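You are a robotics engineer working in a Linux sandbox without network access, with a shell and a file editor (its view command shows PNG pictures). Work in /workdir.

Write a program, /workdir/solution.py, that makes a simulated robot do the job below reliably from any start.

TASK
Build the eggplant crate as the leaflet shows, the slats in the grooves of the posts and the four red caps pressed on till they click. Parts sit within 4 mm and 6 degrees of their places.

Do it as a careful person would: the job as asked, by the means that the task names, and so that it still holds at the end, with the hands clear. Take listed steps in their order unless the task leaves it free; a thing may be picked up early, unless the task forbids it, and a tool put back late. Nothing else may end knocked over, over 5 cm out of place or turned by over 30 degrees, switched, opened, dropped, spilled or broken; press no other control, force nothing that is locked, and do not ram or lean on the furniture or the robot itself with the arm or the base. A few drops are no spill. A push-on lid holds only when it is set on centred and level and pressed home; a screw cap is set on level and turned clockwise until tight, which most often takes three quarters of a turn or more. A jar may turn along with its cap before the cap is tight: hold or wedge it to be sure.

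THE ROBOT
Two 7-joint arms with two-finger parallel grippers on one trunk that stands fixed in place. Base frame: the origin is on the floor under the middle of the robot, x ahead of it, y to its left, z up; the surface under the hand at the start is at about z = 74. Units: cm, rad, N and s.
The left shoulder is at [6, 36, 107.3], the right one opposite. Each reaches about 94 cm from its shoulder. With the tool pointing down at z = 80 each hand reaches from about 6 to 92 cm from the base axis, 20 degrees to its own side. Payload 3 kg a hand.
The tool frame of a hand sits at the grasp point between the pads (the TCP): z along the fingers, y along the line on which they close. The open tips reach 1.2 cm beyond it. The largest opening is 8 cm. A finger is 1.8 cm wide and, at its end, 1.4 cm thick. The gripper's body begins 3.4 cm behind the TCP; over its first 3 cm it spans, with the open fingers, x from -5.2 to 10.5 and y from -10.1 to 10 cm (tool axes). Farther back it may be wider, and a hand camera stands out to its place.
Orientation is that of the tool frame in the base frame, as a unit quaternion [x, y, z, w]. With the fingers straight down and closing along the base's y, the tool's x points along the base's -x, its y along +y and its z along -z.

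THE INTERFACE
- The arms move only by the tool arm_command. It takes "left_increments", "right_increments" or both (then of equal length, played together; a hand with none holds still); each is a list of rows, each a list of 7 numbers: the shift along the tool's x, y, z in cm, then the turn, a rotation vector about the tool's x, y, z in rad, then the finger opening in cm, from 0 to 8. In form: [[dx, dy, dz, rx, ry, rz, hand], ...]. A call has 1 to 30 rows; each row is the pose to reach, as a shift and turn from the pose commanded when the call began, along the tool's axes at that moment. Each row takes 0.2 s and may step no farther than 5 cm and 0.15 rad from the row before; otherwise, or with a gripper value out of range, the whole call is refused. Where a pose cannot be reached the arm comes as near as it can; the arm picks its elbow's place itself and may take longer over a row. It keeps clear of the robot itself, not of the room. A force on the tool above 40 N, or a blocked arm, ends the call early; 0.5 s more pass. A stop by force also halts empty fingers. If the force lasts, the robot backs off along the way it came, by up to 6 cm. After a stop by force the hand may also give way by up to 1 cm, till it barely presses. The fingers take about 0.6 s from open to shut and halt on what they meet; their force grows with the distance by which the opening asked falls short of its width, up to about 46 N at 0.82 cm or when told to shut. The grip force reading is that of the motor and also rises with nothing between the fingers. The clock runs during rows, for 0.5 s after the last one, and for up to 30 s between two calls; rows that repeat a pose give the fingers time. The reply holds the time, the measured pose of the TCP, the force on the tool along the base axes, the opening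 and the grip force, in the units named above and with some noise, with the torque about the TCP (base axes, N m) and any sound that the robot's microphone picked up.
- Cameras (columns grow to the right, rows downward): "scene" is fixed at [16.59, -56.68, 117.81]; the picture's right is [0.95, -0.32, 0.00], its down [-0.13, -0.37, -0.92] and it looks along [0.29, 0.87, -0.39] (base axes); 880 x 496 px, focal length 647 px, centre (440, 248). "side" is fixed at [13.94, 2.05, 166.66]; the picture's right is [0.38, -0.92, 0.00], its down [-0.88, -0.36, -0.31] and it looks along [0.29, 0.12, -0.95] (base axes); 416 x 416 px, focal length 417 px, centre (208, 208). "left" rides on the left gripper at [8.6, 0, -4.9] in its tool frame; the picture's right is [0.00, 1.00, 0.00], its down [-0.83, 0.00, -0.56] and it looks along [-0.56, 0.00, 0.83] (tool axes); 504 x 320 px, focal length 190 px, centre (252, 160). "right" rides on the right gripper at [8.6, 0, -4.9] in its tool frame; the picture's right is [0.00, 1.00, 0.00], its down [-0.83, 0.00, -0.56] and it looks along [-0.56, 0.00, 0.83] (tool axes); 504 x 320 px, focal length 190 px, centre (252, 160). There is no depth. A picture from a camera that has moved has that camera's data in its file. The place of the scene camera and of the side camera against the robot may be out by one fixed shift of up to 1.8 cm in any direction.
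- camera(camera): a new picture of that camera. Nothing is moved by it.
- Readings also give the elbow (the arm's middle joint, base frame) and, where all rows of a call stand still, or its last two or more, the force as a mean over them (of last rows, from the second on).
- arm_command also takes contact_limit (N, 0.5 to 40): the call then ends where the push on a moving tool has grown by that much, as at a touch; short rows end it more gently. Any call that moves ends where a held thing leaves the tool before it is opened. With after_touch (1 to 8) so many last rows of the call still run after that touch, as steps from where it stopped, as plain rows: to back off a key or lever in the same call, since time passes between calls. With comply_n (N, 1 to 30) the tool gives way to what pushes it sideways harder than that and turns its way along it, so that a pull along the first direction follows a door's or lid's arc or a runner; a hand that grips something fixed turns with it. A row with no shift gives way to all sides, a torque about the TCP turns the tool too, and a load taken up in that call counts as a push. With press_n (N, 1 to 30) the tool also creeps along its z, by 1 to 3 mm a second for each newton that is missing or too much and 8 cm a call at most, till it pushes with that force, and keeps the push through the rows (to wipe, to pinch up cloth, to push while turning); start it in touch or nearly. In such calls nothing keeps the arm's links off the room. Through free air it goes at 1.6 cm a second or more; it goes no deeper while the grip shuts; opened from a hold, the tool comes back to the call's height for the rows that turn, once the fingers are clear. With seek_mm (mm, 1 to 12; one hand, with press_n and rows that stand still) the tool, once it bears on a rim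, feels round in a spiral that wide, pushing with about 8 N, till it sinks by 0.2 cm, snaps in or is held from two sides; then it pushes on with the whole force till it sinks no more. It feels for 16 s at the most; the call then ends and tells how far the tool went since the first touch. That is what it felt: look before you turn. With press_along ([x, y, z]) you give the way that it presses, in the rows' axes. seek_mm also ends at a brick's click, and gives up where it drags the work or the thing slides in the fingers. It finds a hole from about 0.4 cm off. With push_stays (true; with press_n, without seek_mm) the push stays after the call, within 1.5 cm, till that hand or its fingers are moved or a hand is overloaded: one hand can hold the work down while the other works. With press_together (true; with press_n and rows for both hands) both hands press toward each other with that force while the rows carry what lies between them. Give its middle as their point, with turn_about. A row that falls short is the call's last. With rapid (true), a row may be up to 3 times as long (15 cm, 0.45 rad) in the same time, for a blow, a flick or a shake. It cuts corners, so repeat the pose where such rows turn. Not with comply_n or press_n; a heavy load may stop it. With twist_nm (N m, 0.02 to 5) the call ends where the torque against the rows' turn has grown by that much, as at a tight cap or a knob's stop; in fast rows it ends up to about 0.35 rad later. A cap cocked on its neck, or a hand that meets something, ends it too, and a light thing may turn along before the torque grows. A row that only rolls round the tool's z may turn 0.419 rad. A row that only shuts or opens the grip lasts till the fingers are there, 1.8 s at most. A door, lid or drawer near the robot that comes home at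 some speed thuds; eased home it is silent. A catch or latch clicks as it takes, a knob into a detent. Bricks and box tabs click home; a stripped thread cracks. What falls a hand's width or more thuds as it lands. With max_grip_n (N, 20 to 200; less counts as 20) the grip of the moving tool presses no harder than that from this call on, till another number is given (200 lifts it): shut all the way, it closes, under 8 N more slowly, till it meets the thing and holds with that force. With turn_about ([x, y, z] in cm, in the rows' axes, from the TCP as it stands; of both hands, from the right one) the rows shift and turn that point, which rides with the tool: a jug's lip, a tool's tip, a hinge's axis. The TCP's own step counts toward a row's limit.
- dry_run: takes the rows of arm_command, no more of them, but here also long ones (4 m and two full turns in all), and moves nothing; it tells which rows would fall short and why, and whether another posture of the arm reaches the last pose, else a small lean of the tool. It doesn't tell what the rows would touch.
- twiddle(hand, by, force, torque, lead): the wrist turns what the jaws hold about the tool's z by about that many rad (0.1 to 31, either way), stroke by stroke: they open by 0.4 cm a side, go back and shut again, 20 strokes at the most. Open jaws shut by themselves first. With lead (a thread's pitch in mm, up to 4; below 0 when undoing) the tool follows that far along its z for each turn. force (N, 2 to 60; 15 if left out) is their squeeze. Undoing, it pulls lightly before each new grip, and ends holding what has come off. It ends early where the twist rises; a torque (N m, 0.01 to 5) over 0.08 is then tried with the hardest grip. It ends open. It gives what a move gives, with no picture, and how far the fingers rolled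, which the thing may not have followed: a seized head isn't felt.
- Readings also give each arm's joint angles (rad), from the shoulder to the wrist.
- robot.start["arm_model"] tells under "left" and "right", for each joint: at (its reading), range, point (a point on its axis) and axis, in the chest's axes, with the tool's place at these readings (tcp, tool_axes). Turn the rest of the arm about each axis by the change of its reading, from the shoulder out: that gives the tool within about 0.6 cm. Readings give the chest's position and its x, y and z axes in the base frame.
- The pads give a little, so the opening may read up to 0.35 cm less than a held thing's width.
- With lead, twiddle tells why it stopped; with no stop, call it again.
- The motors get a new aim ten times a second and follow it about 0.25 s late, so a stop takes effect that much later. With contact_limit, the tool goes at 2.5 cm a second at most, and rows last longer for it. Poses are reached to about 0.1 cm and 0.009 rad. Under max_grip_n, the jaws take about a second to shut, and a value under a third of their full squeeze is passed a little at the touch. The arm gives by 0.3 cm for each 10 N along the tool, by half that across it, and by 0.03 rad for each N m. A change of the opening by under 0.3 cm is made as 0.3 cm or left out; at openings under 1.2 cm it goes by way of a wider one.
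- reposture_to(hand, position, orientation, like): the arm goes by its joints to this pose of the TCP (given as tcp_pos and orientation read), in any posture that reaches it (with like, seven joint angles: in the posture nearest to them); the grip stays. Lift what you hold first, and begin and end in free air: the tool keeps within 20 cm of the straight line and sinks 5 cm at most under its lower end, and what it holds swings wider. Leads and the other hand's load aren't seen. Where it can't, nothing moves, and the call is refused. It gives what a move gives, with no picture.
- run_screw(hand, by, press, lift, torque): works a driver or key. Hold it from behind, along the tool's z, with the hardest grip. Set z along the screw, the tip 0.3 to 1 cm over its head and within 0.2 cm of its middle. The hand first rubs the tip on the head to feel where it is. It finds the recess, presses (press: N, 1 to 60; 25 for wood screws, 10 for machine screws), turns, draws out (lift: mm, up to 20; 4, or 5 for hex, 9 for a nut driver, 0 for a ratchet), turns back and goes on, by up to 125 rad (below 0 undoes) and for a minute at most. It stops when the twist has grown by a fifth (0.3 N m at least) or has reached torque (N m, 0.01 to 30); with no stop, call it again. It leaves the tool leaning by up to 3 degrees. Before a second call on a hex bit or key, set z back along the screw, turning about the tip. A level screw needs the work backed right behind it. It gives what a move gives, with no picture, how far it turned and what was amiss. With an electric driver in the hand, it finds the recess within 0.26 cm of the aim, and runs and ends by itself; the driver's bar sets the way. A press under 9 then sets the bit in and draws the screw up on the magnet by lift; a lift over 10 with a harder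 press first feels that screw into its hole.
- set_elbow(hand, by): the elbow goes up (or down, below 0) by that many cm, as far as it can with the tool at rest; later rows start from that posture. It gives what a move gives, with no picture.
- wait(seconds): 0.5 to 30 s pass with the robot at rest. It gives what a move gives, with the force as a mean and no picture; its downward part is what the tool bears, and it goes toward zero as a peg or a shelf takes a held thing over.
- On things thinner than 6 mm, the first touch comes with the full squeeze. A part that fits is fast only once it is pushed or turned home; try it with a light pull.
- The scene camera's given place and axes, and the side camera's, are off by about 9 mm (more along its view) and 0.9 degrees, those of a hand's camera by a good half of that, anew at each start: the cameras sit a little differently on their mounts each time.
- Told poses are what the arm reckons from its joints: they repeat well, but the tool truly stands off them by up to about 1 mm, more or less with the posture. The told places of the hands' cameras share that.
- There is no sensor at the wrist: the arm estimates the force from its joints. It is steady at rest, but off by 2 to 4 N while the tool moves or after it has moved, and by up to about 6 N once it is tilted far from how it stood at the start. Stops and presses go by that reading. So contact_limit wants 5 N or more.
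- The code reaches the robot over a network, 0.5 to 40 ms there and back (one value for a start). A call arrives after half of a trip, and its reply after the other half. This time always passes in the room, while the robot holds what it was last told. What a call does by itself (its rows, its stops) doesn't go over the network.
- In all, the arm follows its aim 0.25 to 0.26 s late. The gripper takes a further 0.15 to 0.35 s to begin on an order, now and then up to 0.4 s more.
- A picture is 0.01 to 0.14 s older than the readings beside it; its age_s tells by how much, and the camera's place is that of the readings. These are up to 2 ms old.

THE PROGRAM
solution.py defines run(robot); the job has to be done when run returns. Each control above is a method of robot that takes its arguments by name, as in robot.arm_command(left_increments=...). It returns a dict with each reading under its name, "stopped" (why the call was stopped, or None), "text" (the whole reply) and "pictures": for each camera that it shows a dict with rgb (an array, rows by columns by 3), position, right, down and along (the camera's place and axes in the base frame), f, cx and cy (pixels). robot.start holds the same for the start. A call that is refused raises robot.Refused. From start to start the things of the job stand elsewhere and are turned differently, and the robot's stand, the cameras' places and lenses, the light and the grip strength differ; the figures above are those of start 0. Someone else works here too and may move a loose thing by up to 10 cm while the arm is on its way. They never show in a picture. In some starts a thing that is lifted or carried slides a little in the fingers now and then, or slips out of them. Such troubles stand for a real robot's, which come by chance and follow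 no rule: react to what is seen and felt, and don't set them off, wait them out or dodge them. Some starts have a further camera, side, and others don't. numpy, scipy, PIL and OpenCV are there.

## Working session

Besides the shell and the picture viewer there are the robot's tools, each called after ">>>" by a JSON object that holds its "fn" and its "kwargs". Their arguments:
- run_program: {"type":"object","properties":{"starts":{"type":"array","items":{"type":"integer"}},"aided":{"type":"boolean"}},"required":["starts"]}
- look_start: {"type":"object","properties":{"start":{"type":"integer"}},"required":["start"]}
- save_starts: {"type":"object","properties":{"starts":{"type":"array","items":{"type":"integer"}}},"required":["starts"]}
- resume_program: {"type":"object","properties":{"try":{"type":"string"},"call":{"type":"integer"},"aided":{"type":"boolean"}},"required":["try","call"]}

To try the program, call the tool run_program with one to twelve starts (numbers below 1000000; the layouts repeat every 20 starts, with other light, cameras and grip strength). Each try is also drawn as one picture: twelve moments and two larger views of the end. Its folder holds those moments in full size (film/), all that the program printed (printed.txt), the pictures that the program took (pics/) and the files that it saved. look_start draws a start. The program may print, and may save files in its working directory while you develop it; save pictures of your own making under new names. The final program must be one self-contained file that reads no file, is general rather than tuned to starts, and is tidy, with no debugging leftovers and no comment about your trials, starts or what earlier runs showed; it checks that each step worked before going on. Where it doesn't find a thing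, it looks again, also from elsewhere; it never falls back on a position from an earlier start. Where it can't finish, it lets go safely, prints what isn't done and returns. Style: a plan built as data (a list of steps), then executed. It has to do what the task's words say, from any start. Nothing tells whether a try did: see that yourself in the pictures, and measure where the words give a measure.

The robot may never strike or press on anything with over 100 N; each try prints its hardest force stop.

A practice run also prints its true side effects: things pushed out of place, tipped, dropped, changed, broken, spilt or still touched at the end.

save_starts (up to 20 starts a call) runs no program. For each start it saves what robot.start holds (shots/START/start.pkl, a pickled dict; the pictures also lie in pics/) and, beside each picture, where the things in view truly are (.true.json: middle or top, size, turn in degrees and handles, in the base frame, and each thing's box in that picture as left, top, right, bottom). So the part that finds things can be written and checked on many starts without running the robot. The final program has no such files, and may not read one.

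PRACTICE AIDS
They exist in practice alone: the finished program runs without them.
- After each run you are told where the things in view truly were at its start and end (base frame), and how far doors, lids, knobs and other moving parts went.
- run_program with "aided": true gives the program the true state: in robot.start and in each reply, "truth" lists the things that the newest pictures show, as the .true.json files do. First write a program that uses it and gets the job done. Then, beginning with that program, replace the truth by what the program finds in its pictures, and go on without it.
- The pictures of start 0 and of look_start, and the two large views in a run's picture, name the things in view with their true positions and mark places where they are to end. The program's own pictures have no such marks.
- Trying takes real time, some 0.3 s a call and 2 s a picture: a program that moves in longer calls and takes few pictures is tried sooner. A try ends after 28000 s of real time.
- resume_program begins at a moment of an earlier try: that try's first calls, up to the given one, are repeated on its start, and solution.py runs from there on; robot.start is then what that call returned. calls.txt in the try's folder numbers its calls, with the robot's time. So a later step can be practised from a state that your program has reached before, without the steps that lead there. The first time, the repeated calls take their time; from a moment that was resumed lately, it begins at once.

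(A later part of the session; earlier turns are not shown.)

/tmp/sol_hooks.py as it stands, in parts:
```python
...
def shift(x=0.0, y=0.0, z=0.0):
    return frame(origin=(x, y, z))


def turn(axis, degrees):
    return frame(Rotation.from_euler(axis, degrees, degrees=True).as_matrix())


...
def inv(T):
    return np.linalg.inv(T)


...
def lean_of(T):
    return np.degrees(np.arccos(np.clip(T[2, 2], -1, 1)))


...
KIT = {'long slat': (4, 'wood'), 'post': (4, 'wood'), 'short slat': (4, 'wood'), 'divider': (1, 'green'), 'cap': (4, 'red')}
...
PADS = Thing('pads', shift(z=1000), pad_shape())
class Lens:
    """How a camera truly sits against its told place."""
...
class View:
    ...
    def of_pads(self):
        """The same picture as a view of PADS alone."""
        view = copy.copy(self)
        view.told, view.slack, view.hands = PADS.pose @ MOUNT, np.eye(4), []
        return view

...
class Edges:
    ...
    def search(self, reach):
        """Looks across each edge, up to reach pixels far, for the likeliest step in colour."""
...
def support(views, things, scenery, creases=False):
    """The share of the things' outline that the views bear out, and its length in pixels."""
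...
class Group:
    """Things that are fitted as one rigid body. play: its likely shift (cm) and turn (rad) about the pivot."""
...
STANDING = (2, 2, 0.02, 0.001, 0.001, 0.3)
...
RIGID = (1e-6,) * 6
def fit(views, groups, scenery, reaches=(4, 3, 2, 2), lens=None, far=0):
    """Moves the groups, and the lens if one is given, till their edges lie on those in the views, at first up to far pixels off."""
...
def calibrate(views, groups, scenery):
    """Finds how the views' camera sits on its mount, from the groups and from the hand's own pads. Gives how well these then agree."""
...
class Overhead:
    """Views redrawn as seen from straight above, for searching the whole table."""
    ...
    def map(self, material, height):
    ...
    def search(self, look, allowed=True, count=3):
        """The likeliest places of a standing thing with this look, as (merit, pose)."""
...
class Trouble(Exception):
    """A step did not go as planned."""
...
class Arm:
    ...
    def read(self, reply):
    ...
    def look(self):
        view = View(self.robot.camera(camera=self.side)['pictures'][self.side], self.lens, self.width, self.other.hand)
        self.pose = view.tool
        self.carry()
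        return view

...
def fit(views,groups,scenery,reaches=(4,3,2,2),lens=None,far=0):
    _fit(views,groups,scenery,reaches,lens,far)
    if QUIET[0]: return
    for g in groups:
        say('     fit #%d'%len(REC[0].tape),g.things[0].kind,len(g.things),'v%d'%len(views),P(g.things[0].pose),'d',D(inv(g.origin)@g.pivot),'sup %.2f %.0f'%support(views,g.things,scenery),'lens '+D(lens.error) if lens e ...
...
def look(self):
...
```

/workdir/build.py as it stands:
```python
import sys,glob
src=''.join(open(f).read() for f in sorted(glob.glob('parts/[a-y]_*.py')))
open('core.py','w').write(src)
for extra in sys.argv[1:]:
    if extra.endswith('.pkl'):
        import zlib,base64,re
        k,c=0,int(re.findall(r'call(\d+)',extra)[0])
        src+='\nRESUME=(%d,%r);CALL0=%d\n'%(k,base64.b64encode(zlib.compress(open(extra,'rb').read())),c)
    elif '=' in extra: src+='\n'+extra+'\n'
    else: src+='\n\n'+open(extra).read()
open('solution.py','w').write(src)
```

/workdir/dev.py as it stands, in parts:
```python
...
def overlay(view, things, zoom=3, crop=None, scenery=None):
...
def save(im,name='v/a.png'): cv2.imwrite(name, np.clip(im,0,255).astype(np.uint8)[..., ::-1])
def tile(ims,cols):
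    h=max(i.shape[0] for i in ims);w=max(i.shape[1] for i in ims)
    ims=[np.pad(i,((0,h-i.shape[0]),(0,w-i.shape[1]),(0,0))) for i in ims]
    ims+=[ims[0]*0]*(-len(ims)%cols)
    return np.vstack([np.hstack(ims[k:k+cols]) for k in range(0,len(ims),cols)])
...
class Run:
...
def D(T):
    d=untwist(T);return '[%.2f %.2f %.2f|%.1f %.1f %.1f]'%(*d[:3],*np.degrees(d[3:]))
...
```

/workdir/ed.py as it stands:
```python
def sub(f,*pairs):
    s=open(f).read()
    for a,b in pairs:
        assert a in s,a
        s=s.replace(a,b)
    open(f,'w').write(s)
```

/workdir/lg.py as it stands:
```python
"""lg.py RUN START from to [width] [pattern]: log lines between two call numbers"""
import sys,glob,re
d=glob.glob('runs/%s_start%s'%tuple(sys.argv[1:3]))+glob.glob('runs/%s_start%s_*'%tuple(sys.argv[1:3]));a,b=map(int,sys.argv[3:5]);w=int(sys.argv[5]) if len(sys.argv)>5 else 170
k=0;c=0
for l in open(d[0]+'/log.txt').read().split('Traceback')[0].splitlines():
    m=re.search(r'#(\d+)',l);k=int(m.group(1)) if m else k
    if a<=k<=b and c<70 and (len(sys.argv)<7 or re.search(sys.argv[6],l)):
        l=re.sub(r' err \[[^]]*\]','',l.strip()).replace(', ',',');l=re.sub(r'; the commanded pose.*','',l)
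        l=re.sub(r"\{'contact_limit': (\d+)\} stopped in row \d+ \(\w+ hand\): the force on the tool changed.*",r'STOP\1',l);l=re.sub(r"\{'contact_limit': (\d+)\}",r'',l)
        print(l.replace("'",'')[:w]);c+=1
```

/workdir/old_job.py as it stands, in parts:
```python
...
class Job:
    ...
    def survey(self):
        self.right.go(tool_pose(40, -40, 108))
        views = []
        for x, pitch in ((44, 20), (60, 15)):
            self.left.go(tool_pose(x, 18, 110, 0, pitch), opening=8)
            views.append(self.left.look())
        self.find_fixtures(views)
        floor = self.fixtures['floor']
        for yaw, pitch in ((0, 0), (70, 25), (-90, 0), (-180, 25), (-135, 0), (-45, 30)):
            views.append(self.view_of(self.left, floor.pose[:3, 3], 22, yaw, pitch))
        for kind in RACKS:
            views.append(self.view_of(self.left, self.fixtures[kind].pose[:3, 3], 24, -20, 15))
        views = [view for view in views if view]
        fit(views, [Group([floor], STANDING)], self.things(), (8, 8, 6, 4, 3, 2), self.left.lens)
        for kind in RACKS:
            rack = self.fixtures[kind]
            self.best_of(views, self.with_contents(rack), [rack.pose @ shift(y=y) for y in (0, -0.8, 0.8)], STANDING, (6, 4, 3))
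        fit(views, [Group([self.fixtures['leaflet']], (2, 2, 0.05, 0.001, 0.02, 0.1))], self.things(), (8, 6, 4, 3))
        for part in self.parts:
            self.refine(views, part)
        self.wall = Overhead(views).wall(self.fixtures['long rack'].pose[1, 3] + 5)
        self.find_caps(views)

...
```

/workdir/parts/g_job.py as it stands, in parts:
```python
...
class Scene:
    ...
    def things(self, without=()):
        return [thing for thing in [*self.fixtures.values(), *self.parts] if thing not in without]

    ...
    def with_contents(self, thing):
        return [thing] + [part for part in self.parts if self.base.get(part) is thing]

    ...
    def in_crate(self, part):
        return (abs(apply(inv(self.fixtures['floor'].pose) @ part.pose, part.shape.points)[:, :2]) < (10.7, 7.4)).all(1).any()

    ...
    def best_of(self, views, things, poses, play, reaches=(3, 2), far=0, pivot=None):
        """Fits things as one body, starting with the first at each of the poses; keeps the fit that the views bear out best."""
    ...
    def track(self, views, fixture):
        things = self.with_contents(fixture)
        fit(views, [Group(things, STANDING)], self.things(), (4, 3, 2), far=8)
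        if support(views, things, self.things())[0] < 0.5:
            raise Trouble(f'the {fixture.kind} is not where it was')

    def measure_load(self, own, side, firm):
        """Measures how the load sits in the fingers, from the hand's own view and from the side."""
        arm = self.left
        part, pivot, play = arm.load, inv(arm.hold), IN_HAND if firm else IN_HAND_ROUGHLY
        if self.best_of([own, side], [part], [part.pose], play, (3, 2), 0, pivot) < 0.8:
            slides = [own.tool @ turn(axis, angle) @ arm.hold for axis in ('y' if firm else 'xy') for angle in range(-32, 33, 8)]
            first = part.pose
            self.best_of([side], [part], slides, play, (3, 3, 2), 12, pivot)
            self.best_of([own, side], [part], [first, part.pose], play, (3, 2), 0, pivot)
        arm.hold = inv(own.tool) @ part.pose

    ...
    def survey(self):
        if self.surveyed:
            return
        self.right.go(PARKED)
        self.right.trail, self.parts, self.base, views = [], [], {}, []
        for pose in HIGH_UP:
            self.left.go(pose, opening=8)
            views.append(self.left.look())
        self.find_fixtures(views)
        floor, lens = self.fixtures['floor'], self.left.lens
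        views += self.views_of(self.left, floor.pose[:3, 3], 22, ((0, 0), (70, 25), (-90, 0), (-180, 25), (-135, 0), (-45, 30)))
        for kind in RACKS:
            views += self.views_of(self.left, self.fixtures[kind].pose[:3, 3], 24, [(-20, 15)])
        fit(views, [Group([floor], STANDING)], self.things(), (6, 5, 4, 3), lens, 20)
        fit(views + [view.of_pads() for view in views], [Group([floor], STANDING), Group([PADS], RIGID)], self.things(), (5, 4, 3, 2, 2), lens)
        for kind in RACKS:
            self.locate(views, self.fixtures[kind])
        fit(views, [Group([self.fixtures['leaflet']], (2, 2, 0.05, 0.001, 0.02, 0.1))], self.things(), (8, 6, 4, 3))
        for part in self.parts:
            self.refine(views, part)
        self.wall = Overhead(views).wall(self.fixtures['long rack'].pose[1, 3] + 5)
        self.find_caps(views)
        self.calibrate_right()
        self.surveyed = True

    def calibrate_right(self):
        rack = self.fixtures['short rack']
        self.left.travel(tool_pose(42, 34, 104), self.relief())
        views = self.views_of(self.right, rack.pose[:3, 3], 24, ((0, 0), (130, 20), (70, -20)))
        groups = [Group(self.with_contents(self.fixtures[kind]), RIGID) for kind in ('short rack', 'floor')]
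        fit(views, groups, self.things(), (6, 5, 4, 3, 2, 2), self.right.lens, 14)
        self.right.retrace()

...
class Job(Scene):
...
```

```bash
cd /workdir && python lg.py 018 50 405 432 200 2>&1 | head -50; python lg.py 018 18 135 156 200 | head -30
```

```text
#405 l (33.51 43.11 80.75|-12.9 30.2 -0.0) w 4.94 F [-1.45,0.95,0.16] ey 37
best cap (33.56 43.10 74.00|85.1 -0.0 -0.0) d [-0.01 -0.00 -0.00|-0.0 -0.0 -0.1] 0.99
#407 l (33.66 43.01 75.72|-13.0 29.7 -0.2) w 4.94 F [-1.5,0.57,0.11] ey 36 
#408 l (33.66 43.01 75.73|-13.0 29.7 -0.2) w 3.06 F [-1.55,0.65,0.09] ey 36
#409 l (33.65 43.03 78.24|-13.0 29.7 -0.1) w 3.06 F [-1.73,0.48,-0.33] ey 36
#412 l (55.88 5.10 88.37|4.5 29.7 0.1) w 3.06 F [-1.67,0.78,0.81] ey 25
#414 r (51.03 -7.57 95.71|70.1 -35.1 0.1) w 8.0 F [-1.55,1.15,-0.41] ey -31
truth #415 LOAD d[-0.32,-0.03,-0.26] tilt 0/0.2
fit #416 floor 17 v1 (49.03 14.20 73.99|-86.5 -0.0 0.0) d [-0.01 0.00 0.02|-0.0 0.0 -0.1] sup 0.91 3193
fit #416 floor 17 v1 (49.03 14.20 73.99|-86.5 -0.0 0.0) d [0.00 0.00 -0.00|0.0 0.0 0.0] sup 0.48 1367 lens [0.08 0.15 0.07|0.1 -0.1 0.2]
fit #416 post 1 v2 (55.82 5.09 75.80|93.9 -0.0 -0.0) d [0.01 -0.02 0.00|0.1 -0.0 -0.5] sup 0.46 279
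best cap (55.73 5.00 86.58|94.5 -0.1 -0.2) d [-0.01 -0.04 -0.08|-0.3 0.0 -0.0] 0.39
best cap (54.13 4.88 86.98|94.5 -0.1 32.9) d [0.00 2.06 1.43|64.8 -0.0 -0.0] 0.70
best cap (54.19 4.89 87.00|94.4 -0.1 30.2) d [0.02 1.54 0.42|30.4 0.0 -0.0] 0.48
#417 l (56.55 5.07 87.84|3.9 -0.8 -0.0) w 3.06 F [-0.53,-0.43,-0.35] ey 25
#418 l (56.50 5.20 87.65|3.9 -0.5 -0.0) w 3.04 F [0.6,-0.5,-0.1] ey 25 STOP7
#419 l (56.53 5.25 88.81|3.9 -0.5 -0.0) w 3.04 F [-0.38,0.19,-0.27] ey 25
#421 l (56.57 5.08 88.72|3.9 -0.5 -0.0) w 3.04 F [-0.1,1.13,-1.36] ey 25
truth #422 LOAD d[-1.41,-0.02,-0.5] tilt 30/0.1
fit #423 floor 17 v1 (49.03 14.19 73.97|-86.5 -0.0 0.0) d [0.00 -0.01 -0.02|-0.0 0.0 0.0] sup 0.91 2137
fit #423 floor 17 v1 (49.03 14.19 73.97|-86.5 -0.0 0.0) d [0.00 -0.00 -0.00|0.0 0.0 -0.0] sup 0.51 1368 lens [-0.06 0.15 0.12|0.1 0.1 0.3]
fit #423 post 1 v2 (55.83 5.09 75.78|93.7 -0.1 0.1) d [0.00 -0.01 0.00|0.1 -0.0 -0.2] sup 0.61 368
best cap (55.76 5.03 86.72|93.9 -0.0 0.0) d [0.00 0.03 0.00|0.0 -0.0 -0.0] 0.40
best cap (54.22 4.92 87.62|93.9 0.0 32.9) d [0.00 1.82 2.28|64.9 0.1 -0.0] 0.69
best cap (54.21 4.92 87.62|93.9 0.0 32.9) d [-0.00 1.56 0.90|32.9 0.0 -0.0] 0.39
#424 l (57.22 5.16 87.96|3.8 -33.1 0.2) w 3.04 F [-0.17,-1.07,-0.65] ey 19
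#425 l (57.18 5.17 87.02|3.4 -33.2 -0.0) w 3.04 F [0.01,-1.61,3.15] ey 18 
#426 l (57.32 5.14 86.96|3.8 -33.7 -0.4) w 3.04 F [1.27,1.44,27.27] ey 18 {press_n: 30,press_along: [0.5511368233681958,0.0007485138661717845,0.8344145502414293]}
!! Trouble in fit_part the cap did not click
== recover #426 t 997
#427 l (57.15 5.20 88.59|3.6 -33.2 -0.1) w 3.04 F [0.56,-1.68,-0.67] ey 19
#428 r (41.80 -42.14 105.57|50.0 -10.6 0.1) w 8.0 F [-0.77,1.92,0.47] ey -33
#430 l (57.20 5.22 89.19|3.6 -33.2 -0.1) w 3.04 F [-1.41,-1.56,-0.56] ey 20
#135 l (59.82 47.33 78.36|-6.0 14.7 -0.2) w 0.7 F [0.46,0.63,0.32] ey 40
#136 l (59.81 47.37 80.86|-6.0 14.7 -0.2) w 0.7 F [1.64,0.19,-0.04] ey 40
#138 l (72.15 18.46 90.22|-93.2 15.0 -0.0) w 0.7 F [-1.41,1.02,-1.23] ey 31
#140 r (62.50 1.97 99.47|59.8 -34.9 0.4) w 8.0 F [-0.54,-2.12,-0.24] ey -24
truth #141 LOAD d[-0.08,-0.03,0.05] tilt 0/0.1
fit #142 floor 5 v1 (65.97 18.82 74.05|86.8 0.0 -0.1) d [-0.04 0.02 0.00|-0.0 0.0 -0.1] sup 0.84 2222
fit #142 floor 5 v1 (65.97 18.82 74.05|86.8 0.0 -0.1) d [0.00 0.00 -0.00|-0.0 -0.0 0.0] sup 0.93 1448 lens [-0.01 0.48 -0.19|-0.2 -0.2 0.1]
fit #142 post 1 v2 (71.62 8.98 75.87|86.0 -0.0 -0.1) d [0.00 -0.02 -0.00|0.0 0.0 -1.1] sup 0.95 265
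fit #142 post 1 v2 (72.70 27.94 75.86|176.1 0.1 -0.1) d [-0.01 -0.02 0.00|0.1 -0.0 0.2] sup 0.91 404
best long slat (72.14 18.44 86.70|-93.1 1.1 0.0) d [-0.07 0.00 -0.06|0.0 1.1 0.0] 0.82
#143 l (72.19 18.54 89.39|-93.6 13.8 0.1) w 0.7 F [-0.39,0.52,0.44] ey 31
#144 l (72.25 18.48 85.29|-93.2 13.4 0.2) w 0.7 F [0.9,2.0,3.6] ey 31 STOP7
#145 l (72.06 18.47 90.23|-92.7 14.5 0.3) w 0.7 F [-0.06,0.38,1.45] ey 31
#147 l (72.04 18.42 90.21|-93.2 14.5 0.2) w 0.7 F [0.29,0.76,2.43] ey 31
truth #148 LOAD d[-0.62,0.0,-0.18] tilt 23/0.7
fit #149 floor 5 v1 (65.95 18.79 74.06|86.8 0.0 -0.1) d [-0.03 0.02 0.01|-0.0 0.0 0.0] sup 0.86 2257
fit #149 floor 5 v1 (65.95 18.79 74.06|86.8 0.0 -0.1) d [0.00 0.00 -0.00|-0.0 -0.0 0.0] sup 0.92 1457 lens [-0.02 0.47 -0.23|-0.2 -0.2 0.1]
fit #149 post 1 v2 (71.62 8.96 75.87|85.5 0.0 -0.1) d [0.00 -0.01 -0.00|0.0 -0.0 -0.5] sup 0.95 265
fit #149 post 1 v2 (72.68 27.95 75.87|177.0 0.1 0.1) d [-0.00 -0.03 0.00|0.1 0.0 0.9] sup 0.88 435
best long slat (72.05 18.37 86.64|-93.3 0.7 0.3) d [-0.00 0.00 -0.04|-0.0 0.2 -0.1] 0.38
best long slat (71.97 16.94 86.91|-93.3 -22.9 0.3) d [-0.54 0.00 -0.02|0.0 8.6 0.0] 0.94
best long slat (71.97 16.95 86.90|-93.3 -23.0 0.4) d [1.43 0.01 0.28|0.0 -23.7 0.2] 0.87
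#150 l (72.16 18.49 89.71|-93.2 29.9 -0.1) w 0.7 F [1.6,-0.1,-0.1] ey 35  left hand out of reach,approached as far as the arm can: row 3 (row 3: the arm would meet the other arm; short by 0.2 cm and 0
#151 l (72.15 18.48 89.71|-93.2 29.9 -0.1) w 0.7 F [1.7,0.0,-0.1] ey 35  left hand out of reach,approached as far as the arm can: row 1 (row 1: the arm would meet the other arm; short by 0.3 cm and 0.
#152 l (72.15 18.48 89.71|-93.2 29.9 -0.1) w 0.7 F [1.7,0.0,-0.1] ey 35  left hand out of reach,approached as far as the arm can: row 1 (row 1: the arm would meet the other arm; short by 0.4 cm and 0.
#154 l (72.11 18.42 91.78|-93.2 29.9 -0.1) w 0.7 F [0.23,0.33,-0.49] ey 35
!! Trouble in fit_part the left elbow cannot swing round
== recover #155 t 354
#156 l (72.17 18.44 94.77|-93.3 29.9 -0.3) w 0.7 F [1.26,-0.42,-0.39] ey 32
```

```bash
cd /workdir && cat > t37.py <<'EOF'
import re,glob,numpy as np
acc={}
for f in sorted(glob.glob('runs/01[578]_*/log.txt')):
    L=open(f).read().splitlines()
    for i,l in enumerate(L):
        if l.strip().startswith('best') and re.match(r'\s+fit #\d+ (post 1 v2|floor .*lens)',L[i-1]):
            m=re.match(r'\s+best (.*?) \((.*?)\) d \[(.*?)\] (\S+)',l)
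            d=[float(x) for x in m.group(3).replace('|',' ').split()]
            acc.setdefault(m.group(1),[]).append((d,float(m.group(4)),f[5:16],re.search(r'#\d+',L[i-1]).group(0)))
for k,v in acc.items():
    d=np.array([x[0] for x in v]);s=np.array([x[1] for x in v]);g=s>0.7
    print(k,len(v),'mean',d[g].mean(0).round(2),'sd',d[g].std(0).round(2),'share',np.percentile(s,[2,10,50]).round(2))
    for x in v:
        if abs(np.array(x[0][:3])).max()>0.17 or abs(np.array(x[0][3:])).max()>1.0 or x[1]<0.72: print('    ',x)
EOF
python t37.py 2>&1 | head -70
```

```text
post 78 mean [-0.01  0.02  0.02  0.06  0.01  0.02] sd [0.04 0.05 0.02 0.24 0.18 0.06] share [0.58 0.81 0.87]
     ([0.0, -0.06, 0.01, -0.4, -0.0, 0.0], 0.53, '018_start46', '#54')
     ([0.0, 0.01, 0.02, 0.3, -0.0, -0.0], 0.58, '018_start46', '#61')
     ([-0.0, 0.01, -0.02, -0.2, 0.0, -0.0], 0.57, '018_start46', '#68')
long slat 66 mean [ 0.02 -0.    0.02  0.   -0.03  0.05] sd [0.06 0.01 0.05 0.03 0.37 0.11] share [0.47 0.65 0.8 ]
     ([0.06, 0.01, -0.01, 0.2, -0.5, -0.3], 0.68, '015_start12', '#108')
     ([-0.03, 0.0, 0.05, 0.0, 0.2, 0.0], 0.61, '015_start14', '#125')
     ([0.02, 0.01, 0.05, 0.0, 0.1, 0.1], 0.67, '015_start14', '#185')
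     ([0.02, -0.0, 0.1, -0.1, -0.1, -0.0], 0.69, '015_start14', '#207')
     ([-0.02, 0.0, -0.02, 0.0, 0.3, 0.1], 0.63, '017_start14', '#244')
     ([-0.15, 0.01, 0.15, 0.0, 1.0, -0.1], 0.47, '017_start14', '#251')
     ([-0.01, 0.01, -0.03, 0.0, 0.2, 0.1], 0.68, '017_start14', '#270')
     ([0.03, 0.01, -0.01, 0.0, 0.3, 0.2], 0.71, '017_start14', '#329')
     ([0.04, 0.01, -0.01, 0.0, -0.1, 0.1], 0.7, '018_start14', '#160')
     ([0.02, 0.02, -0.01, 0.0, 0.6, -0.1], 0.67, '018_start14', '#224')
     ([-0.02, -0.0, 0.05, 0.0, 0.2, -0.0], 0.7, '018_start14', '#243')
     ([-0.07, 0.0, -0.06, 0.0, 1.1, 0.0], 0.82, '018_start18', '#142')
     ([-0.0, 0.0, -0.04, -0.0, 0.2, -0.1], 0.38, '018_start18', '#149')
     ([0.03, -0.03, 0.05, -0.1, 0.0, 0.1], 0.67, '018_start49', '#137')
     ([0.04, -0.01, -0.04, -0.0, -0.0, 0.2], 0.57, '018_start49', '#224')
     ([-0.07, 0.01, -0.07, 0.0, 0.3, -0.1], 0.63, '018_start49', '#231')
     ([0.03, -0.0, 0.1, 0.0, 0.3, -0.0], 0.48, '018_start51', '#137')
short slat 56 mean [ 0.02  0.    0.01 -0.01 -0.01  0.02] sd [0.06 0.01 0.05 0.04 0.44 0.1 ] share [0.6  0.72 0.82]
     ([-0.04, -0.0, -0.01, -0.1, 0.4, 0.1], 0.65, '015_start14', '#150')
     ([0.0, -0.02, -0.01, 0.0, 0.2, 0.3], 0.57, '015_start14', '#169')
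     ([0.01, -0.0, 0.07, 0.0, -0.2, 0.1], 0.7, '015_start14', '#224')
     ([0.03, -0.0, 0.02, -0.0, 0.2, -0.1], 0.66, '017_start14', '#290')
     ([0.18, -0.0, 0.08, -0.0, -0.8, -0.0], 0.76, '017_start7/', '#206')
     ([-0.03, 0.0, -0.05, -0.0, 1.1, -0.1], 0.89, '017_start7/', '#271')
     ([0.07, -0.0, -0.02, -0.0, -1.1, -0.1], 0.87, '017_start7/', '#287')
     ([0.1, -0.01, -0.0, -0.0, -0.9, 0.2], 0.6, '018_start51', '#242')
divider 12 mean [-0.02  0.    0.06 -0.04  0.21  0.01] sd [0.05 0.01 0.04 0.05 0.24 0.11] share [0.64 0.66 0.76]
     ([-0.28, 0.01, 0.04, 0.0, 1.4, 0.2], 0.63, '015_start16', '#252')
     ([-0.06, 0.01, 0.07, 0.0, 0.7, -0.0], 0.66, '017_start7/', '#308')
     ([-0.12, 0.02, 0.08, 0.1, 0.1, 0.3], 0.67, '018_start45', '#418')
     ([-0.02, 0.02, 0.11, 0.1, 0.5, -0.0], 0.69, '018_start7/', '#309')
cap 53 mean [-0.   -0.01 -0.    0.23 -0.05  0.06] sd [0.02 0.04 0.05 0.95 0.68 0.08] share [0.39 0.69 0.79]
     ([0.02, -0.0, -0.1, 0.0, -0.1, 0.1], 0.51, '015_start16', '#331')
     ([0.01, -0.0, -0.01, 0.0, -0.1, -0.0], 0.18, '017_start0/', '#446')
     ([-0.0, -0.05, -0.12, 1.2, -0.0, -0.0], 0.88, '017_start14', '#492')
     ([0.01, -0.04, -0.0, -1.2, 0.0, 0.1], 0.86, '017_start7/', '#329')
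     ([0.0, -0.03, -0.03, 1.9, 0.0, 0.0], 0.95, '018_start14', '#390')
     ([-0.0, 0.07, 0.07, 2.8, -0.0, -0.0], 0.77, '018_start17', '#351')
     ([0.04, -0.0, 0.11, -0.0, -3.4, 0.0], 0.91, '018_start17', '#411')
     ([-0.07, 0.01, -0.1, -0.0, 2.4, 0.1], 0.83, '018_start19', '#330')
     ([0.01, 0.03, 0.01, 2.5, 0.0, 0.1], 0.75, '018_start45', '#471')
     ([-0.0, 0.08, 0.04, 2.0, -0.0, -0.1], 0.7, '018_start45', '#557')
     ([-0.01, -0.02, -0.03, 1.5, 0.0, 0.2], 0.75, '018_start45', '#669')
     ([-0.01, -0.08, -0.07, -1.8, 0.0, -0.0], 0.77, '018_start45', '#695')
     ([0.01, 0.02, -0.11, 0.5, 0.0, -0.0], 0.56, '018_start48', '#335')
     ([0.01, -0.08, -0.14, 1.6, 0.0, 0.0], 0.88, '018_start49', '#354')
     ([-0.01, -0.03, 0.01, -1.7, 0.0, 0.2], 0.81, '018_start50', '#354')
     ([-0.01, -0.04, -0.08, -0.3, 0.0, -0.0], 0.39, '018_start50', '#416')
     ([0.0, 0.03, 0.0, 0.0, -0.0, -0.0], 0.4, '018_start50', '#423')
     ([-0.01, 0.05, -0.02, 2.4, 0.0, 0.1], 0.86, '018_start50', '#647')
     ([-0.06, 0.0, 0.16, 0.0, 1.9, 0.0], 0.69, '018_start7/', '#329')
```

```bash
cd /workdir && python - <<'EOF'
from ed import sub
sub('parts/g_job.py',
("""        fit(views, [Group([floor], STANDING)], self.things(), (6, 5, 4, 3), lens, 20)
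        fit(views + [view.of_pads() for view in views], [Group([floor], STANDING), Group([PADS], RIGID)], self.things(), (5, 4, 3, 2, 2), lens)
""","""        if calibrate(views, [Group([floor], STANDING)], self.things()) < 0.7:
            raise Trouble('the floor cannot be made out')
"""),
("        floor, lens = self.fixtures['floor'], self.left.lens\n","        floor = self.fixtures['floor']\n"),
("""        fit(views, groups, self.things(), (6, 5, 4, 3, 2, 2), self.right.lens, 14)
""","""        calibrate(views, groups, self.things())
"""),
("""    def measure_load(self, own, side, firm):""","""    def side_view(self, fixture):
        \"\"\"A picture from the right hand, with its camera's place set by the fixture.\"\"\"
        view = self.right.look()
        view.lens = copy.copy(view.lens)
        fit([view], [Group(self.with_contents(fixture), RIGID)], self.things(), (4, 3, 2), view.lens, 6)
        return view

    def measure_load(self, own, side, firm):"""),
("""            slides = [own.tool @ turn(axis, angle) @ arm.hold for axis in ('y' if firm else 'xy') for angle in range(-32, 33, 8)]
            first = part.pose
            self.best_of([side], [part], slides, play, (3, 3, 2), 12, pivot)
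            self.best_of([own, side], [part], [first, part.pose], play, (3, 2), 0, pivot)
""","""            slides = [turn(axis, angle) for axis in ('y' if firm else 'xy') for angle in (0, *range(-33, 34, 6))]
            slides += [shift(x, 0, z) for x in (-0.6, 0, 0.6) for z in (-0.6, 0, 0.6)]
            first = part.pose
            self.best_of([own, side], [part], [own.tool @ slide @ arm.hold for slide in slides], play, (4, 3, 2), 8, pivot)
            self.best_of([own, side], [part], [first, part.pose], play, (3, 2), 0, pivot)
"""))
EOF
python build.py && cat > t38.py <<'EOF'
from dev import *
import sys,re,types
def job_at(v):
    j=Job.__new__(Job);T=v.things
    j.fixtures={t.kind:t for t in T if t.kind not in KIT};j.parts=[t for t in T if t.kind in KIT];f=j.fixtures['floor']
    j.base={t:f for t in j.parts if t is not v.load and j.in_crate(t)}
    j.left=types.SimpleNamespace(load=v.load,hold=v.hold);j.seated={}
    return j
def case(r,k,lens_r,draw=False):
    own=r.view(k);j=job_at(own);f=j.fixtures['floor']
    L=Lens();L.error=lens_r;side=r.view(k+1,L)
    j.right=types.SimpleNamespace(look=lambda:side)
    j.track([own],f);side=j.side_view(f)
    h=j.left.hold;t=time.time();j.measure_load(own,side,True)
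    tr=own.truth;tr=tr['things'] if isinstance(tr,dict) else tr
    c=min(tr,key=lambda t:np.linalg.norm(own.load.middle-t['centre']))
    print(r.d[5:],k,own.load.kind,'d',D(j.left.hold@inv(h)),'sup %.2f %.2f floor %.2f'%(support([own],[own.load],j.things(),True)[0],support([side],[own.load],j.things(),True)[0],support([side],j.with_contents(f),j.things())[0]),'err',(c['centre']-own.load.middle).round(2),c['tilt'],'%.1f'%lean_of(own.load.pose),'%.1fs'%(time.time()-t),flush=True)
    if draw: save(tile([overlay(v,j.things(),2) for v in (own,side)],1))
def right_lens(r):
    ks=[k for k in r.calls if r.tape[k-1][1]['camera']=='right'][:3];L=Lens()
    vs=[r.view(k,L) for k in ks];T=vs[0].things
    def near(kind,rad): 
        f=[t for t in T if t.kind==kind][0];return [f]+[t for t in T if t.kind in('short slat','divider') and kind=='short rack']
    m=calibrate(vs,[Group(near(k,9),RIGID) for k in('short rack','floor')],T);print('right lens',D(L.error),'%.2f'%m,'was',D(r.snaps[[k for k in r.calls if r.tape[k-1][1]['camera']=='right'][3]]['lens']));return L.error
if __name__=='__main__':
  for run,ks in (('018_start50',(353,415,422)),('018_start18',(141,148)),('018_start45',(470,322)),('018_start51',(136,241))):
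    r=Run(run);e=right_lens(r)
    for k in ks: case(r,k,e,k==415)
EOF
python t38.py 2>&1 | head -40
```

```text
right lens [0.01 0.36 1.02|0.1 0.6 0.2] 0.89 was [0.03 0.37 0.99|0.1 0.6 0.2]
018_start50 353 cap d [0.02 -0.01 -0.01|0.1 -1.7 -0.2] sup 0.80 0.80 floor 0.92 err [ 0.17 -0.03 -7.43] 0 1.7 0.1s
018_start50 415 cap d [-0.39 -0.02 -0.17|-0.2 2.9 0.4] sup 0.90 0.82 floor 0.90 err [ 0.03 -0.01  0.11] 0 2.9 1.1s
018_start50 422 cap d [-0.45 -0.01 -0.64|-0.1 -38.6 0.2] sup 0.77 0.80 floor 0.91 err [ 0.04 -0.02  0.04] 30 38.6 0.8s
right lens [-0.00 0.48 -0.16|-0.0 -0.3 0.1] 0.87 was [-0.01 0.55 -0.19|0.1 -0.3 0.1]
018_start18 141 long slat d [-0.02 0.00 0.05|-0.0 1.2 -0.1] sup 0.79 0.85 floor 0.93 err [-0.03 -0.09 -0.01] 0 1.2 0.0s
018_start18 148 long slat d [-0.08 -0.01 0.04|0.0 -23.8 0.0] sup 0.90 0.93 floor 0.93 err [ 0.01 -0.04 -0.04] 23 23.3 0.8s
right lens [0.07 0.13 0.72|-0.3 0.2 -0.1] 0.88 was [0.09 0.15 0.65|-0.3 0.2 -0.1]
018_start45 470 cap d [0.09 -0.01 0.01|0.0 -0.4 -0.0] sup 0.79 0.95 floor 0.88 err [ 0.01  0.01 -7.49] 0 0.5 1.2s
018_start45 322 short slat d [0.02 -0.00 -0.07|-0.0 -0.0 -0.1] sup 0.83 0.75 floor 0.84 err [-0.02  0.13  0.05] 0 0.5 0.1s
right lens [0.17 0.60 0.23|0.1 0.4 -0.1] 0.86 was [0.15 0.64 0.17|0.2 0.4 -0.1]
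018_start51 136 long slat d [-0.12 -0.01 0.07|-0.0 -25.1 0.1] sup 0.90 0.92 floor 0.88 err [ 0.07 -0.02 -0.03] 24 24.4 0.8s
018_start51 241 short slat d [0.04 -0.00 -0.44|-0.0 2.3 -0.2] sup 0.88 0.87 floor 0.89 err [0.15 0.02 0.01] 2 2.2 0.7s
```

```bash
cd /workdir && python lg.py 018 51 118 146 200 2>&1 | head -50; python lg.py 018 51 228 250 200 2>&1 | head -40
```

```text
#118 r (41.92 -42.05 105.98|49.9 -10.0 0.2) w 8.01 F [0.77,-1.51,-1.03] ey -46
#120 l (66.05 45.01 83.24|19.9 14.8 0.0) w 1.89 F [-0.75,-0.87,-0.46] ey 38
fit #121 long rack 5 v1 (66.57 43.45 74.00|-160.3 0.0 -0.0) d [-0.00 0.02 0.00|-0.0 -0.0 -0.0] sup 0.87 2036
best long slat (66.03 45.06 74.81|-160.3 0.1 -0.1) d [-0.01 0.01 0.00|-0.1 -0.0 -0.0] 0.96
#122 l (66.04 45.09 78.36|19.9 14.8 0.0) w 1.89 F [0.12,0.03,1.41] ey 38 
#123 l (66.04 45.09 78.36|19.9 14.8 0.0) w 0.69 F [0.0,0.03,1.49] ey 38
#124 l (66.02 45.07 80.87|19.9 14.8 0.0) w 0.69 F [-0.37,-2.15,-1.57] ey 38
#126 l (74.34 18.92 90.24|-97.2 14.8 0.2) w 0.69 F [-0.33,0.93,1.07] ey 30
#128 r (62.90 -0.90 100.68|59.8 -34.9 0.0) w 8.01 F [1.55,-0.94,-2.03] ey -23
truth #129 LOAD d[0.06,0.05,0.03] tilt 0/0.3
fit #130 floor 5 v1 (68.05 19.78 74.01|82.3 -0.1 -0.1) d [-0.01 0.04 -0.00|-0.0 -0.0 -0.1] sup 0.88 2222
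fit #130 floor 5 v1 (68.05 19.78 74.01|82.3 -0.1 -0.1) d [-0.00 -0.00 -0.00|-0.0 -0.0 -0.0] sup 0.89 1258 lens [0.16 0.55 0.08|0.0 0.4 -0.1]
fit #130 post 1 v2 (72.93 9.53 75.81|82.8 -0.1 0.0) d [0.00 -0.00 0.00|0.0 0.0 0.4] sup 0.89 259
fit #130 post 1 v2 (75.47 28.38 75.84|172.3 0.0 -0.0) d [0.00 -0.02 0.00|0.1 -0.0 -0.1] sup 0.88 410
best long slat (74.26 18.89 86.68|82.8 -0.5 -0.3) d [0.05 -0.01 -0.04|-0.0 -0.6 0.1] 0.84
#131 l (74.26 19.03 89.42|-97.7 14.4 -0.1) w 0.69 F [0.69,-0.09,0.18] ey 30
#132 l (74.31 18.87 85.28|-97.7 14.0 0.2) w 0.69 F [-1.4,-0.6,1.7] ey 30 STOP7
#133 l (74.09 18.80 90.24|-98.3 15.0 -0.4) w 0.69 F [-0.87,0.84,-0.29] ey 30
#135 l (74.08 18.81 90.19|-98.3 15.0 -0.4) w 0.69 F [0.12,-0.67,0.24] ey 30
truth #136 LOAD d[-0.68,0.07,-0.16] tilt 24/0.8
fit #137 floor 5 v1 (68.07 19.80 74.02|82.3 -0.1 -0.1) d [0.02 -0.02 0.01|-0.0 -0.0 0.0] sup 0.89 2257
fit #137 floor 5 v1 (68.07 19.80 74.02|82.3 -0.1 -0.1) d [-0.00 -0.00 -0.00|-0.0 -0.0 -0.0] sup 0.88 1251 lens [0.14 0.55 0.13|-0.0 0.4 -0.2]
fit #137 post 1 v2 (72.96 9.53 75.82|83.2 -0.1 0.0) d [-0.01 -0.00 0.00|0.0 -0.0 0.4] sup 0.91 279
fit #137 post 1 v2 (75.49 28.40 75.85|173.0 0.0 0.0) d [-0.01 -0.01 0.00|0.1 0.0 0.7] sup 0.86 402
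best long slat (74.03 18.85 86.73|81.8 -0.4 0.4) d [0.03 -0.00 0.10|0.0 0.3 -0.0] 0.48
best long slat (73.79 17.21 86.78|82.1 24.9 0.5) d [0.41 -0.00 -0.15|-0.0 -6.4 0.0] 0.91
best long slat (73.79 17.22 86.81|82.0 24.3 0.4) d [-1.65 0.01 0.09|0.0 24.7 0.0] 0.90
#138 l (74.33 19.01 89.69|-97.2 39.6 0.7) w 0.69 F [-2.36,-0.3,0.91] ey 25
#139 l (74.21 19.06 79.66|-97.6 38.5 0.1) w 0.69 F [-1.46,0.75,2.9] ey 35 
#140 l (74.20 19.06 79.65|-97.7 38.4 0.1) w 1.89 F [-2.57,0.49,0.0] ey 35
#141 l (74.19 19.04 85.55|-97.9 39.1 -0.2) w 1.89 F [-1.82,-0.24,-0.21] ey 35
fit #143 floor 5 v2 (68.07 19.63 74.03|82.1 -0.1 -0.1) d [-0.17 -0.02 0.00|-0.0 0.0 -0.2] sup 0.92 3220
best long slat (74.16 18.89 75.79|82.1 -0.2 0.0) d [0.09 0.08 -0.05|0.2 -0.1 -0.1] 0.91
best long slat (74.18 18.79 75.84|82.1 -0.1 -0.2) d [0.00 0.05 -0.00|-0.1 -0.0 -0.1] 0.90
== fit_part (long slat,1,0) #143 t 354
choose 2.9 (long slat,1,0) w0.7   long slat (68.29 38.71 74.80|-160.3 0.1 -1.0) at [65,37,78,20,-2,10] put [63,24,79,-98,10,-2] open 1.9 1.1s
#144 r (41.82 -41.99 106.06|50.0 -9.9 -0.2) w 8.01 F [-1.03,-0.22,-0.64] ey -47
#145 l (74.18 19.01 86.50|-98.0 39.2 -0.3) w 1.89 F [-0.11,-0.02,2.09] ey 35
fit #228 floor 7 v2 (68.05 19.61 74.01|82.0 -0.1 -0.1) d [-0.01 -0.00 -0.00|-0.0 0.0 0.1] sup 0.90 3692
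best short slat (66.62 10.18 75.76|-7.5 0.1 0.2) d [-0.10 -0.05 -0.04|0.1 0.2 0.4] 0.90
best short slat (66.72 10.17 75.80|172.4 0.1 -0.1) d [0.00 0.04 -0.00|-0.1 -0.0 0.4] 0.84
== fit_part (short slat,1,0) #228 t 537
NOTE choose: none [(long slat,(68.30 33.93 74.25|-156.9 0.1 55.1))]
== drag long slat #228 t 540
== unbuild long slat #228 t 546
choose 3.5 (short slat,1,0) w0.7   short slat (67.78 -2.29 74.82|20.4 0.1 -0.1) at [70,-1,78,-159,-3,-6] put [67,29,79,-8,1,5] open 2.2 2.1s
#229 r (41.82 -41.97 106.03|50.0 -9.8 -0.1) w 8.01 F [1.24,-0.12,-1.48] ey -47
#231 l (69.58 -1.31 83.14|-159.5 4.9 4.9) w 2.19 F [-0.46,-1.58,0.36] ey 27
fit #232 short rack 5 v1 (68.97 -5.53 74.02|20.5 -0.0 0.0) d [-0.01 -0.04 -0.01|0.0 -0.0 0.2] sup 0.89 1884
best short slat (67.75 -2.33 74.82|20.4 0.2 -0.1) d [-0.03 0.01 0.00|0.0 0.2 -0.1] 0.94
#233 l (69.54 -1.32 78.24|-158.9 4.6 5.2) w 2.19 F [-1.41,-1.72,0.92] ey 27 
#234 l (69.54 -1.32 78.24|-159.0 4.6 5.2) w 0.69 F [-1.5,-1.97,1.03] ey 27
#235 l (69.55 -1.31 80.72|-158.9 4.6 5.2) w 0.69 F [-0.59,-0.93,-1.38] ey 27
#238 l (67.45 29.30 90.15|-8.1 4.8 0.0) w 0.69 F [1.0,-0.68,-0.79] ey 34
#240 r (63.66 13.67 98.10|69.7 -34.8 0.1) w 8.01 F [2.66,-0.72,-3.16] ey -17
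truth #241 LOAD d[-0.06,0.04,-0.37] tilt 2/0.2
fit #242 floor 8 v1 (68.05 19.59 74.02|82.0 -0.1 -0.1) d [-0.02 -0.00 0.01|-0.0 -0.0 0.1] sup 0.87 2587
fit #242 floor 8 v1 (68.05 19.59 74.02|82.0 -0.1 -0.1) d [-0.00 -0.00 -0.00|0.0 -0.0 -0.0] sup 0.90 1735 lens [0.19 0.62 0.12|0.0 0.4 -0.2]
fit #242 post 1 v2 (75.50 28.18 75.85|172.2 0.1 0.0) d [-0.00 -0.02 -0.00|0.0 -0.0 -0.5] sup 0.86 271
fit #242 post 1 v2 (63.27 29.88 75.82|-98.4 0.0 -0.1) d [0.00 0.01 0.00|-0.1 0.0 -0.3] sup 0.88 464
best short slat (69.31 28.99 86.73|172.0 -0.7 -0.0) d [0.10 -0.01 -0.00|-0.0 -0.9 0.2] 0.60
best short slat (69.27 28.99 87.10|171.8 -1.6 0.0) d [2.05 -0.00 -0.16|0.0 -33.8 -0.0] 0.88
best short slat (69.29 28.99 87.08|172.0 -1.5 -0.0) d [0.03 -0.00 0.35|-0.0 -0.8 0.0] 0.83
#243 l (67.45 29.39 88.89|-8.1 3.2 0.2) w 0.69 F [-1.11,-0.24,0.0] ey 34
#244 l (67.48 29.31 78.85|-8.1 3.2 0.2) w 0.69 F [0.09,0.63,1.24] ey 33 
#245 l (67.48 29.31 78.85|-7.6 3.2 0.2) w 1.89 F [0.28,0.52,1.6] ey 33
#246 l (67.42 29.29 84.84|-7.6 3.2 0.2) w 1.89 F [-1.62,-0.23,0.53] ey 34
fit #248 floor 8 v2 (68.06 19.57 74.02|82.0 -0.1 -0.1) d [-0.02 -0.02 -0.00|-0.0 0.0 -0.1] sup 0.84 4374
best short slat (69.49 29.05 75.86|172.4 -0.0 -1.2) d [-0.05 -0.04 0.03|-1.2 -0.2 0.3] 0.82
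best short slat (69.44 29.00 75.83|172.2 0.1 -0.1) d [-0.00 0.02 0.00|-0.1 -0.0 0.1] 0.83
== fit_part (long slat,-1,1) #248 t 602
NOTE choose: none [(long slat,(68.30 33.93 74.25|-156.9 0.1 55.1))]
== drag long slat #248 t 606
== unbuild long slat #248 t 611
choose 2.6 (long slat,-1,1) w0.7   long slat (64.81 48.24 74.82|-160.2 0.0 -0.1) at [63,47,78,20,5,2] put [74,21,84,-98,0,0] open 2.2 0.2s
#249 r (41.80 -42.00 106.09|50.0 -10.0 -0.2) w 8.01 F [0.15,-1.01,-1.18] ey -47
```

```bash
cd /workdir && cat > t39.py <<'EOF'
from dev import *
ims=[]
for d in ('018_start18','018_start45','018_start7','018_start51','018_start41','018_start14','018_start46','018_start49'):
    r=Run(d);left=[k for k in r.calls if r.tape[k-1][1]['camera']=='left'];fr=[k for k in r.calls if k not in left][0]
    L=Lens();L.error=r.snaps[[k for k in left if k>fr][0]]['lens'];views=[r.view(k,L) for k in left if k<fr]
    o=Overhead(views,(10,110,-45,75));m=o.map('table',0)
    ims.append(np.dstack([m.T[::-1,::-1]*255]*3)[::1,::1])
save(cv2.resize(tile(ims,4),None,fx=0.8,fy=0.8))
EOF
python t39.py 2>&1 | tail
```

```text
(no output)
```

View /workdir/v/a.png

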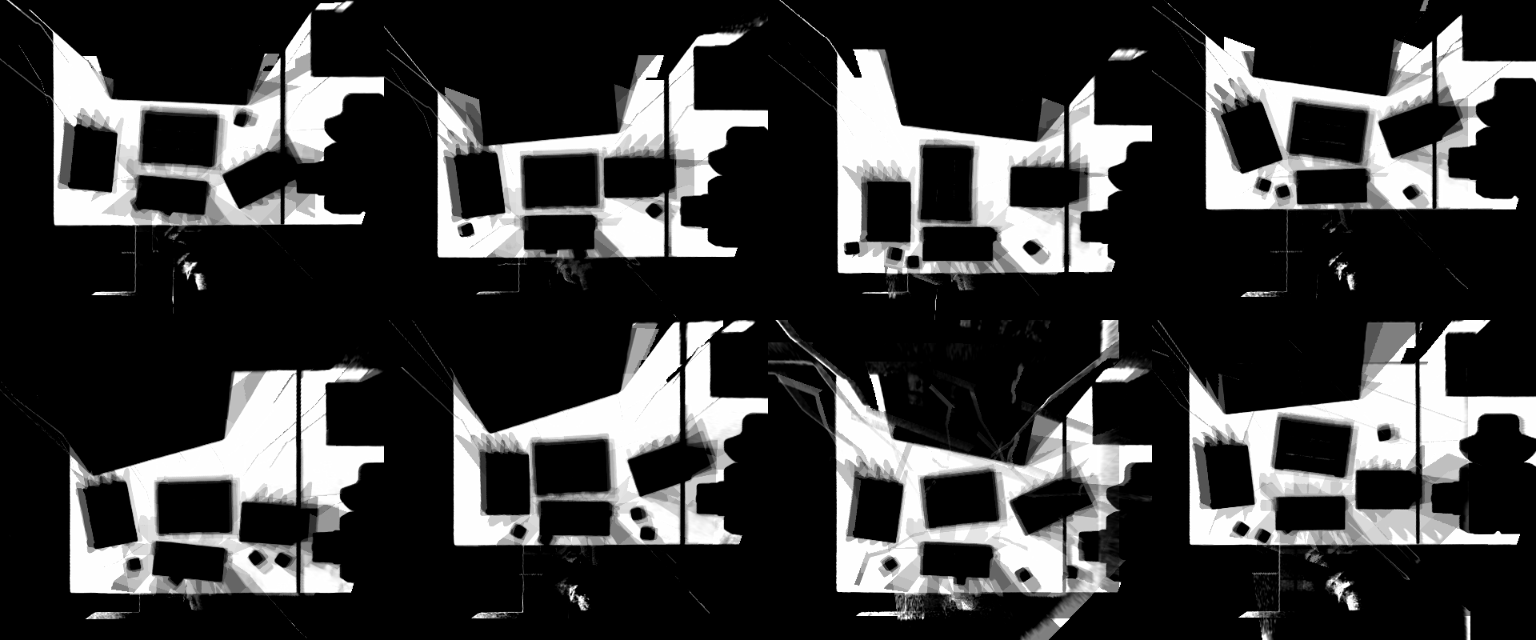

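```bash
cd /workdir && cat > t39b.py <<'EOF'
from dev import *
ims=[]
for d in ('018_start18','018_start49'):
    r=Run(d);ks=[k for k in r.calls if r.tape[k-1][1]['camera']=='right'][:2]
    ims+=[r.view(k).rgb for k in ks]
save(tile(ims,2))
EOF
python t39b.py
```

```text
(no output)
```

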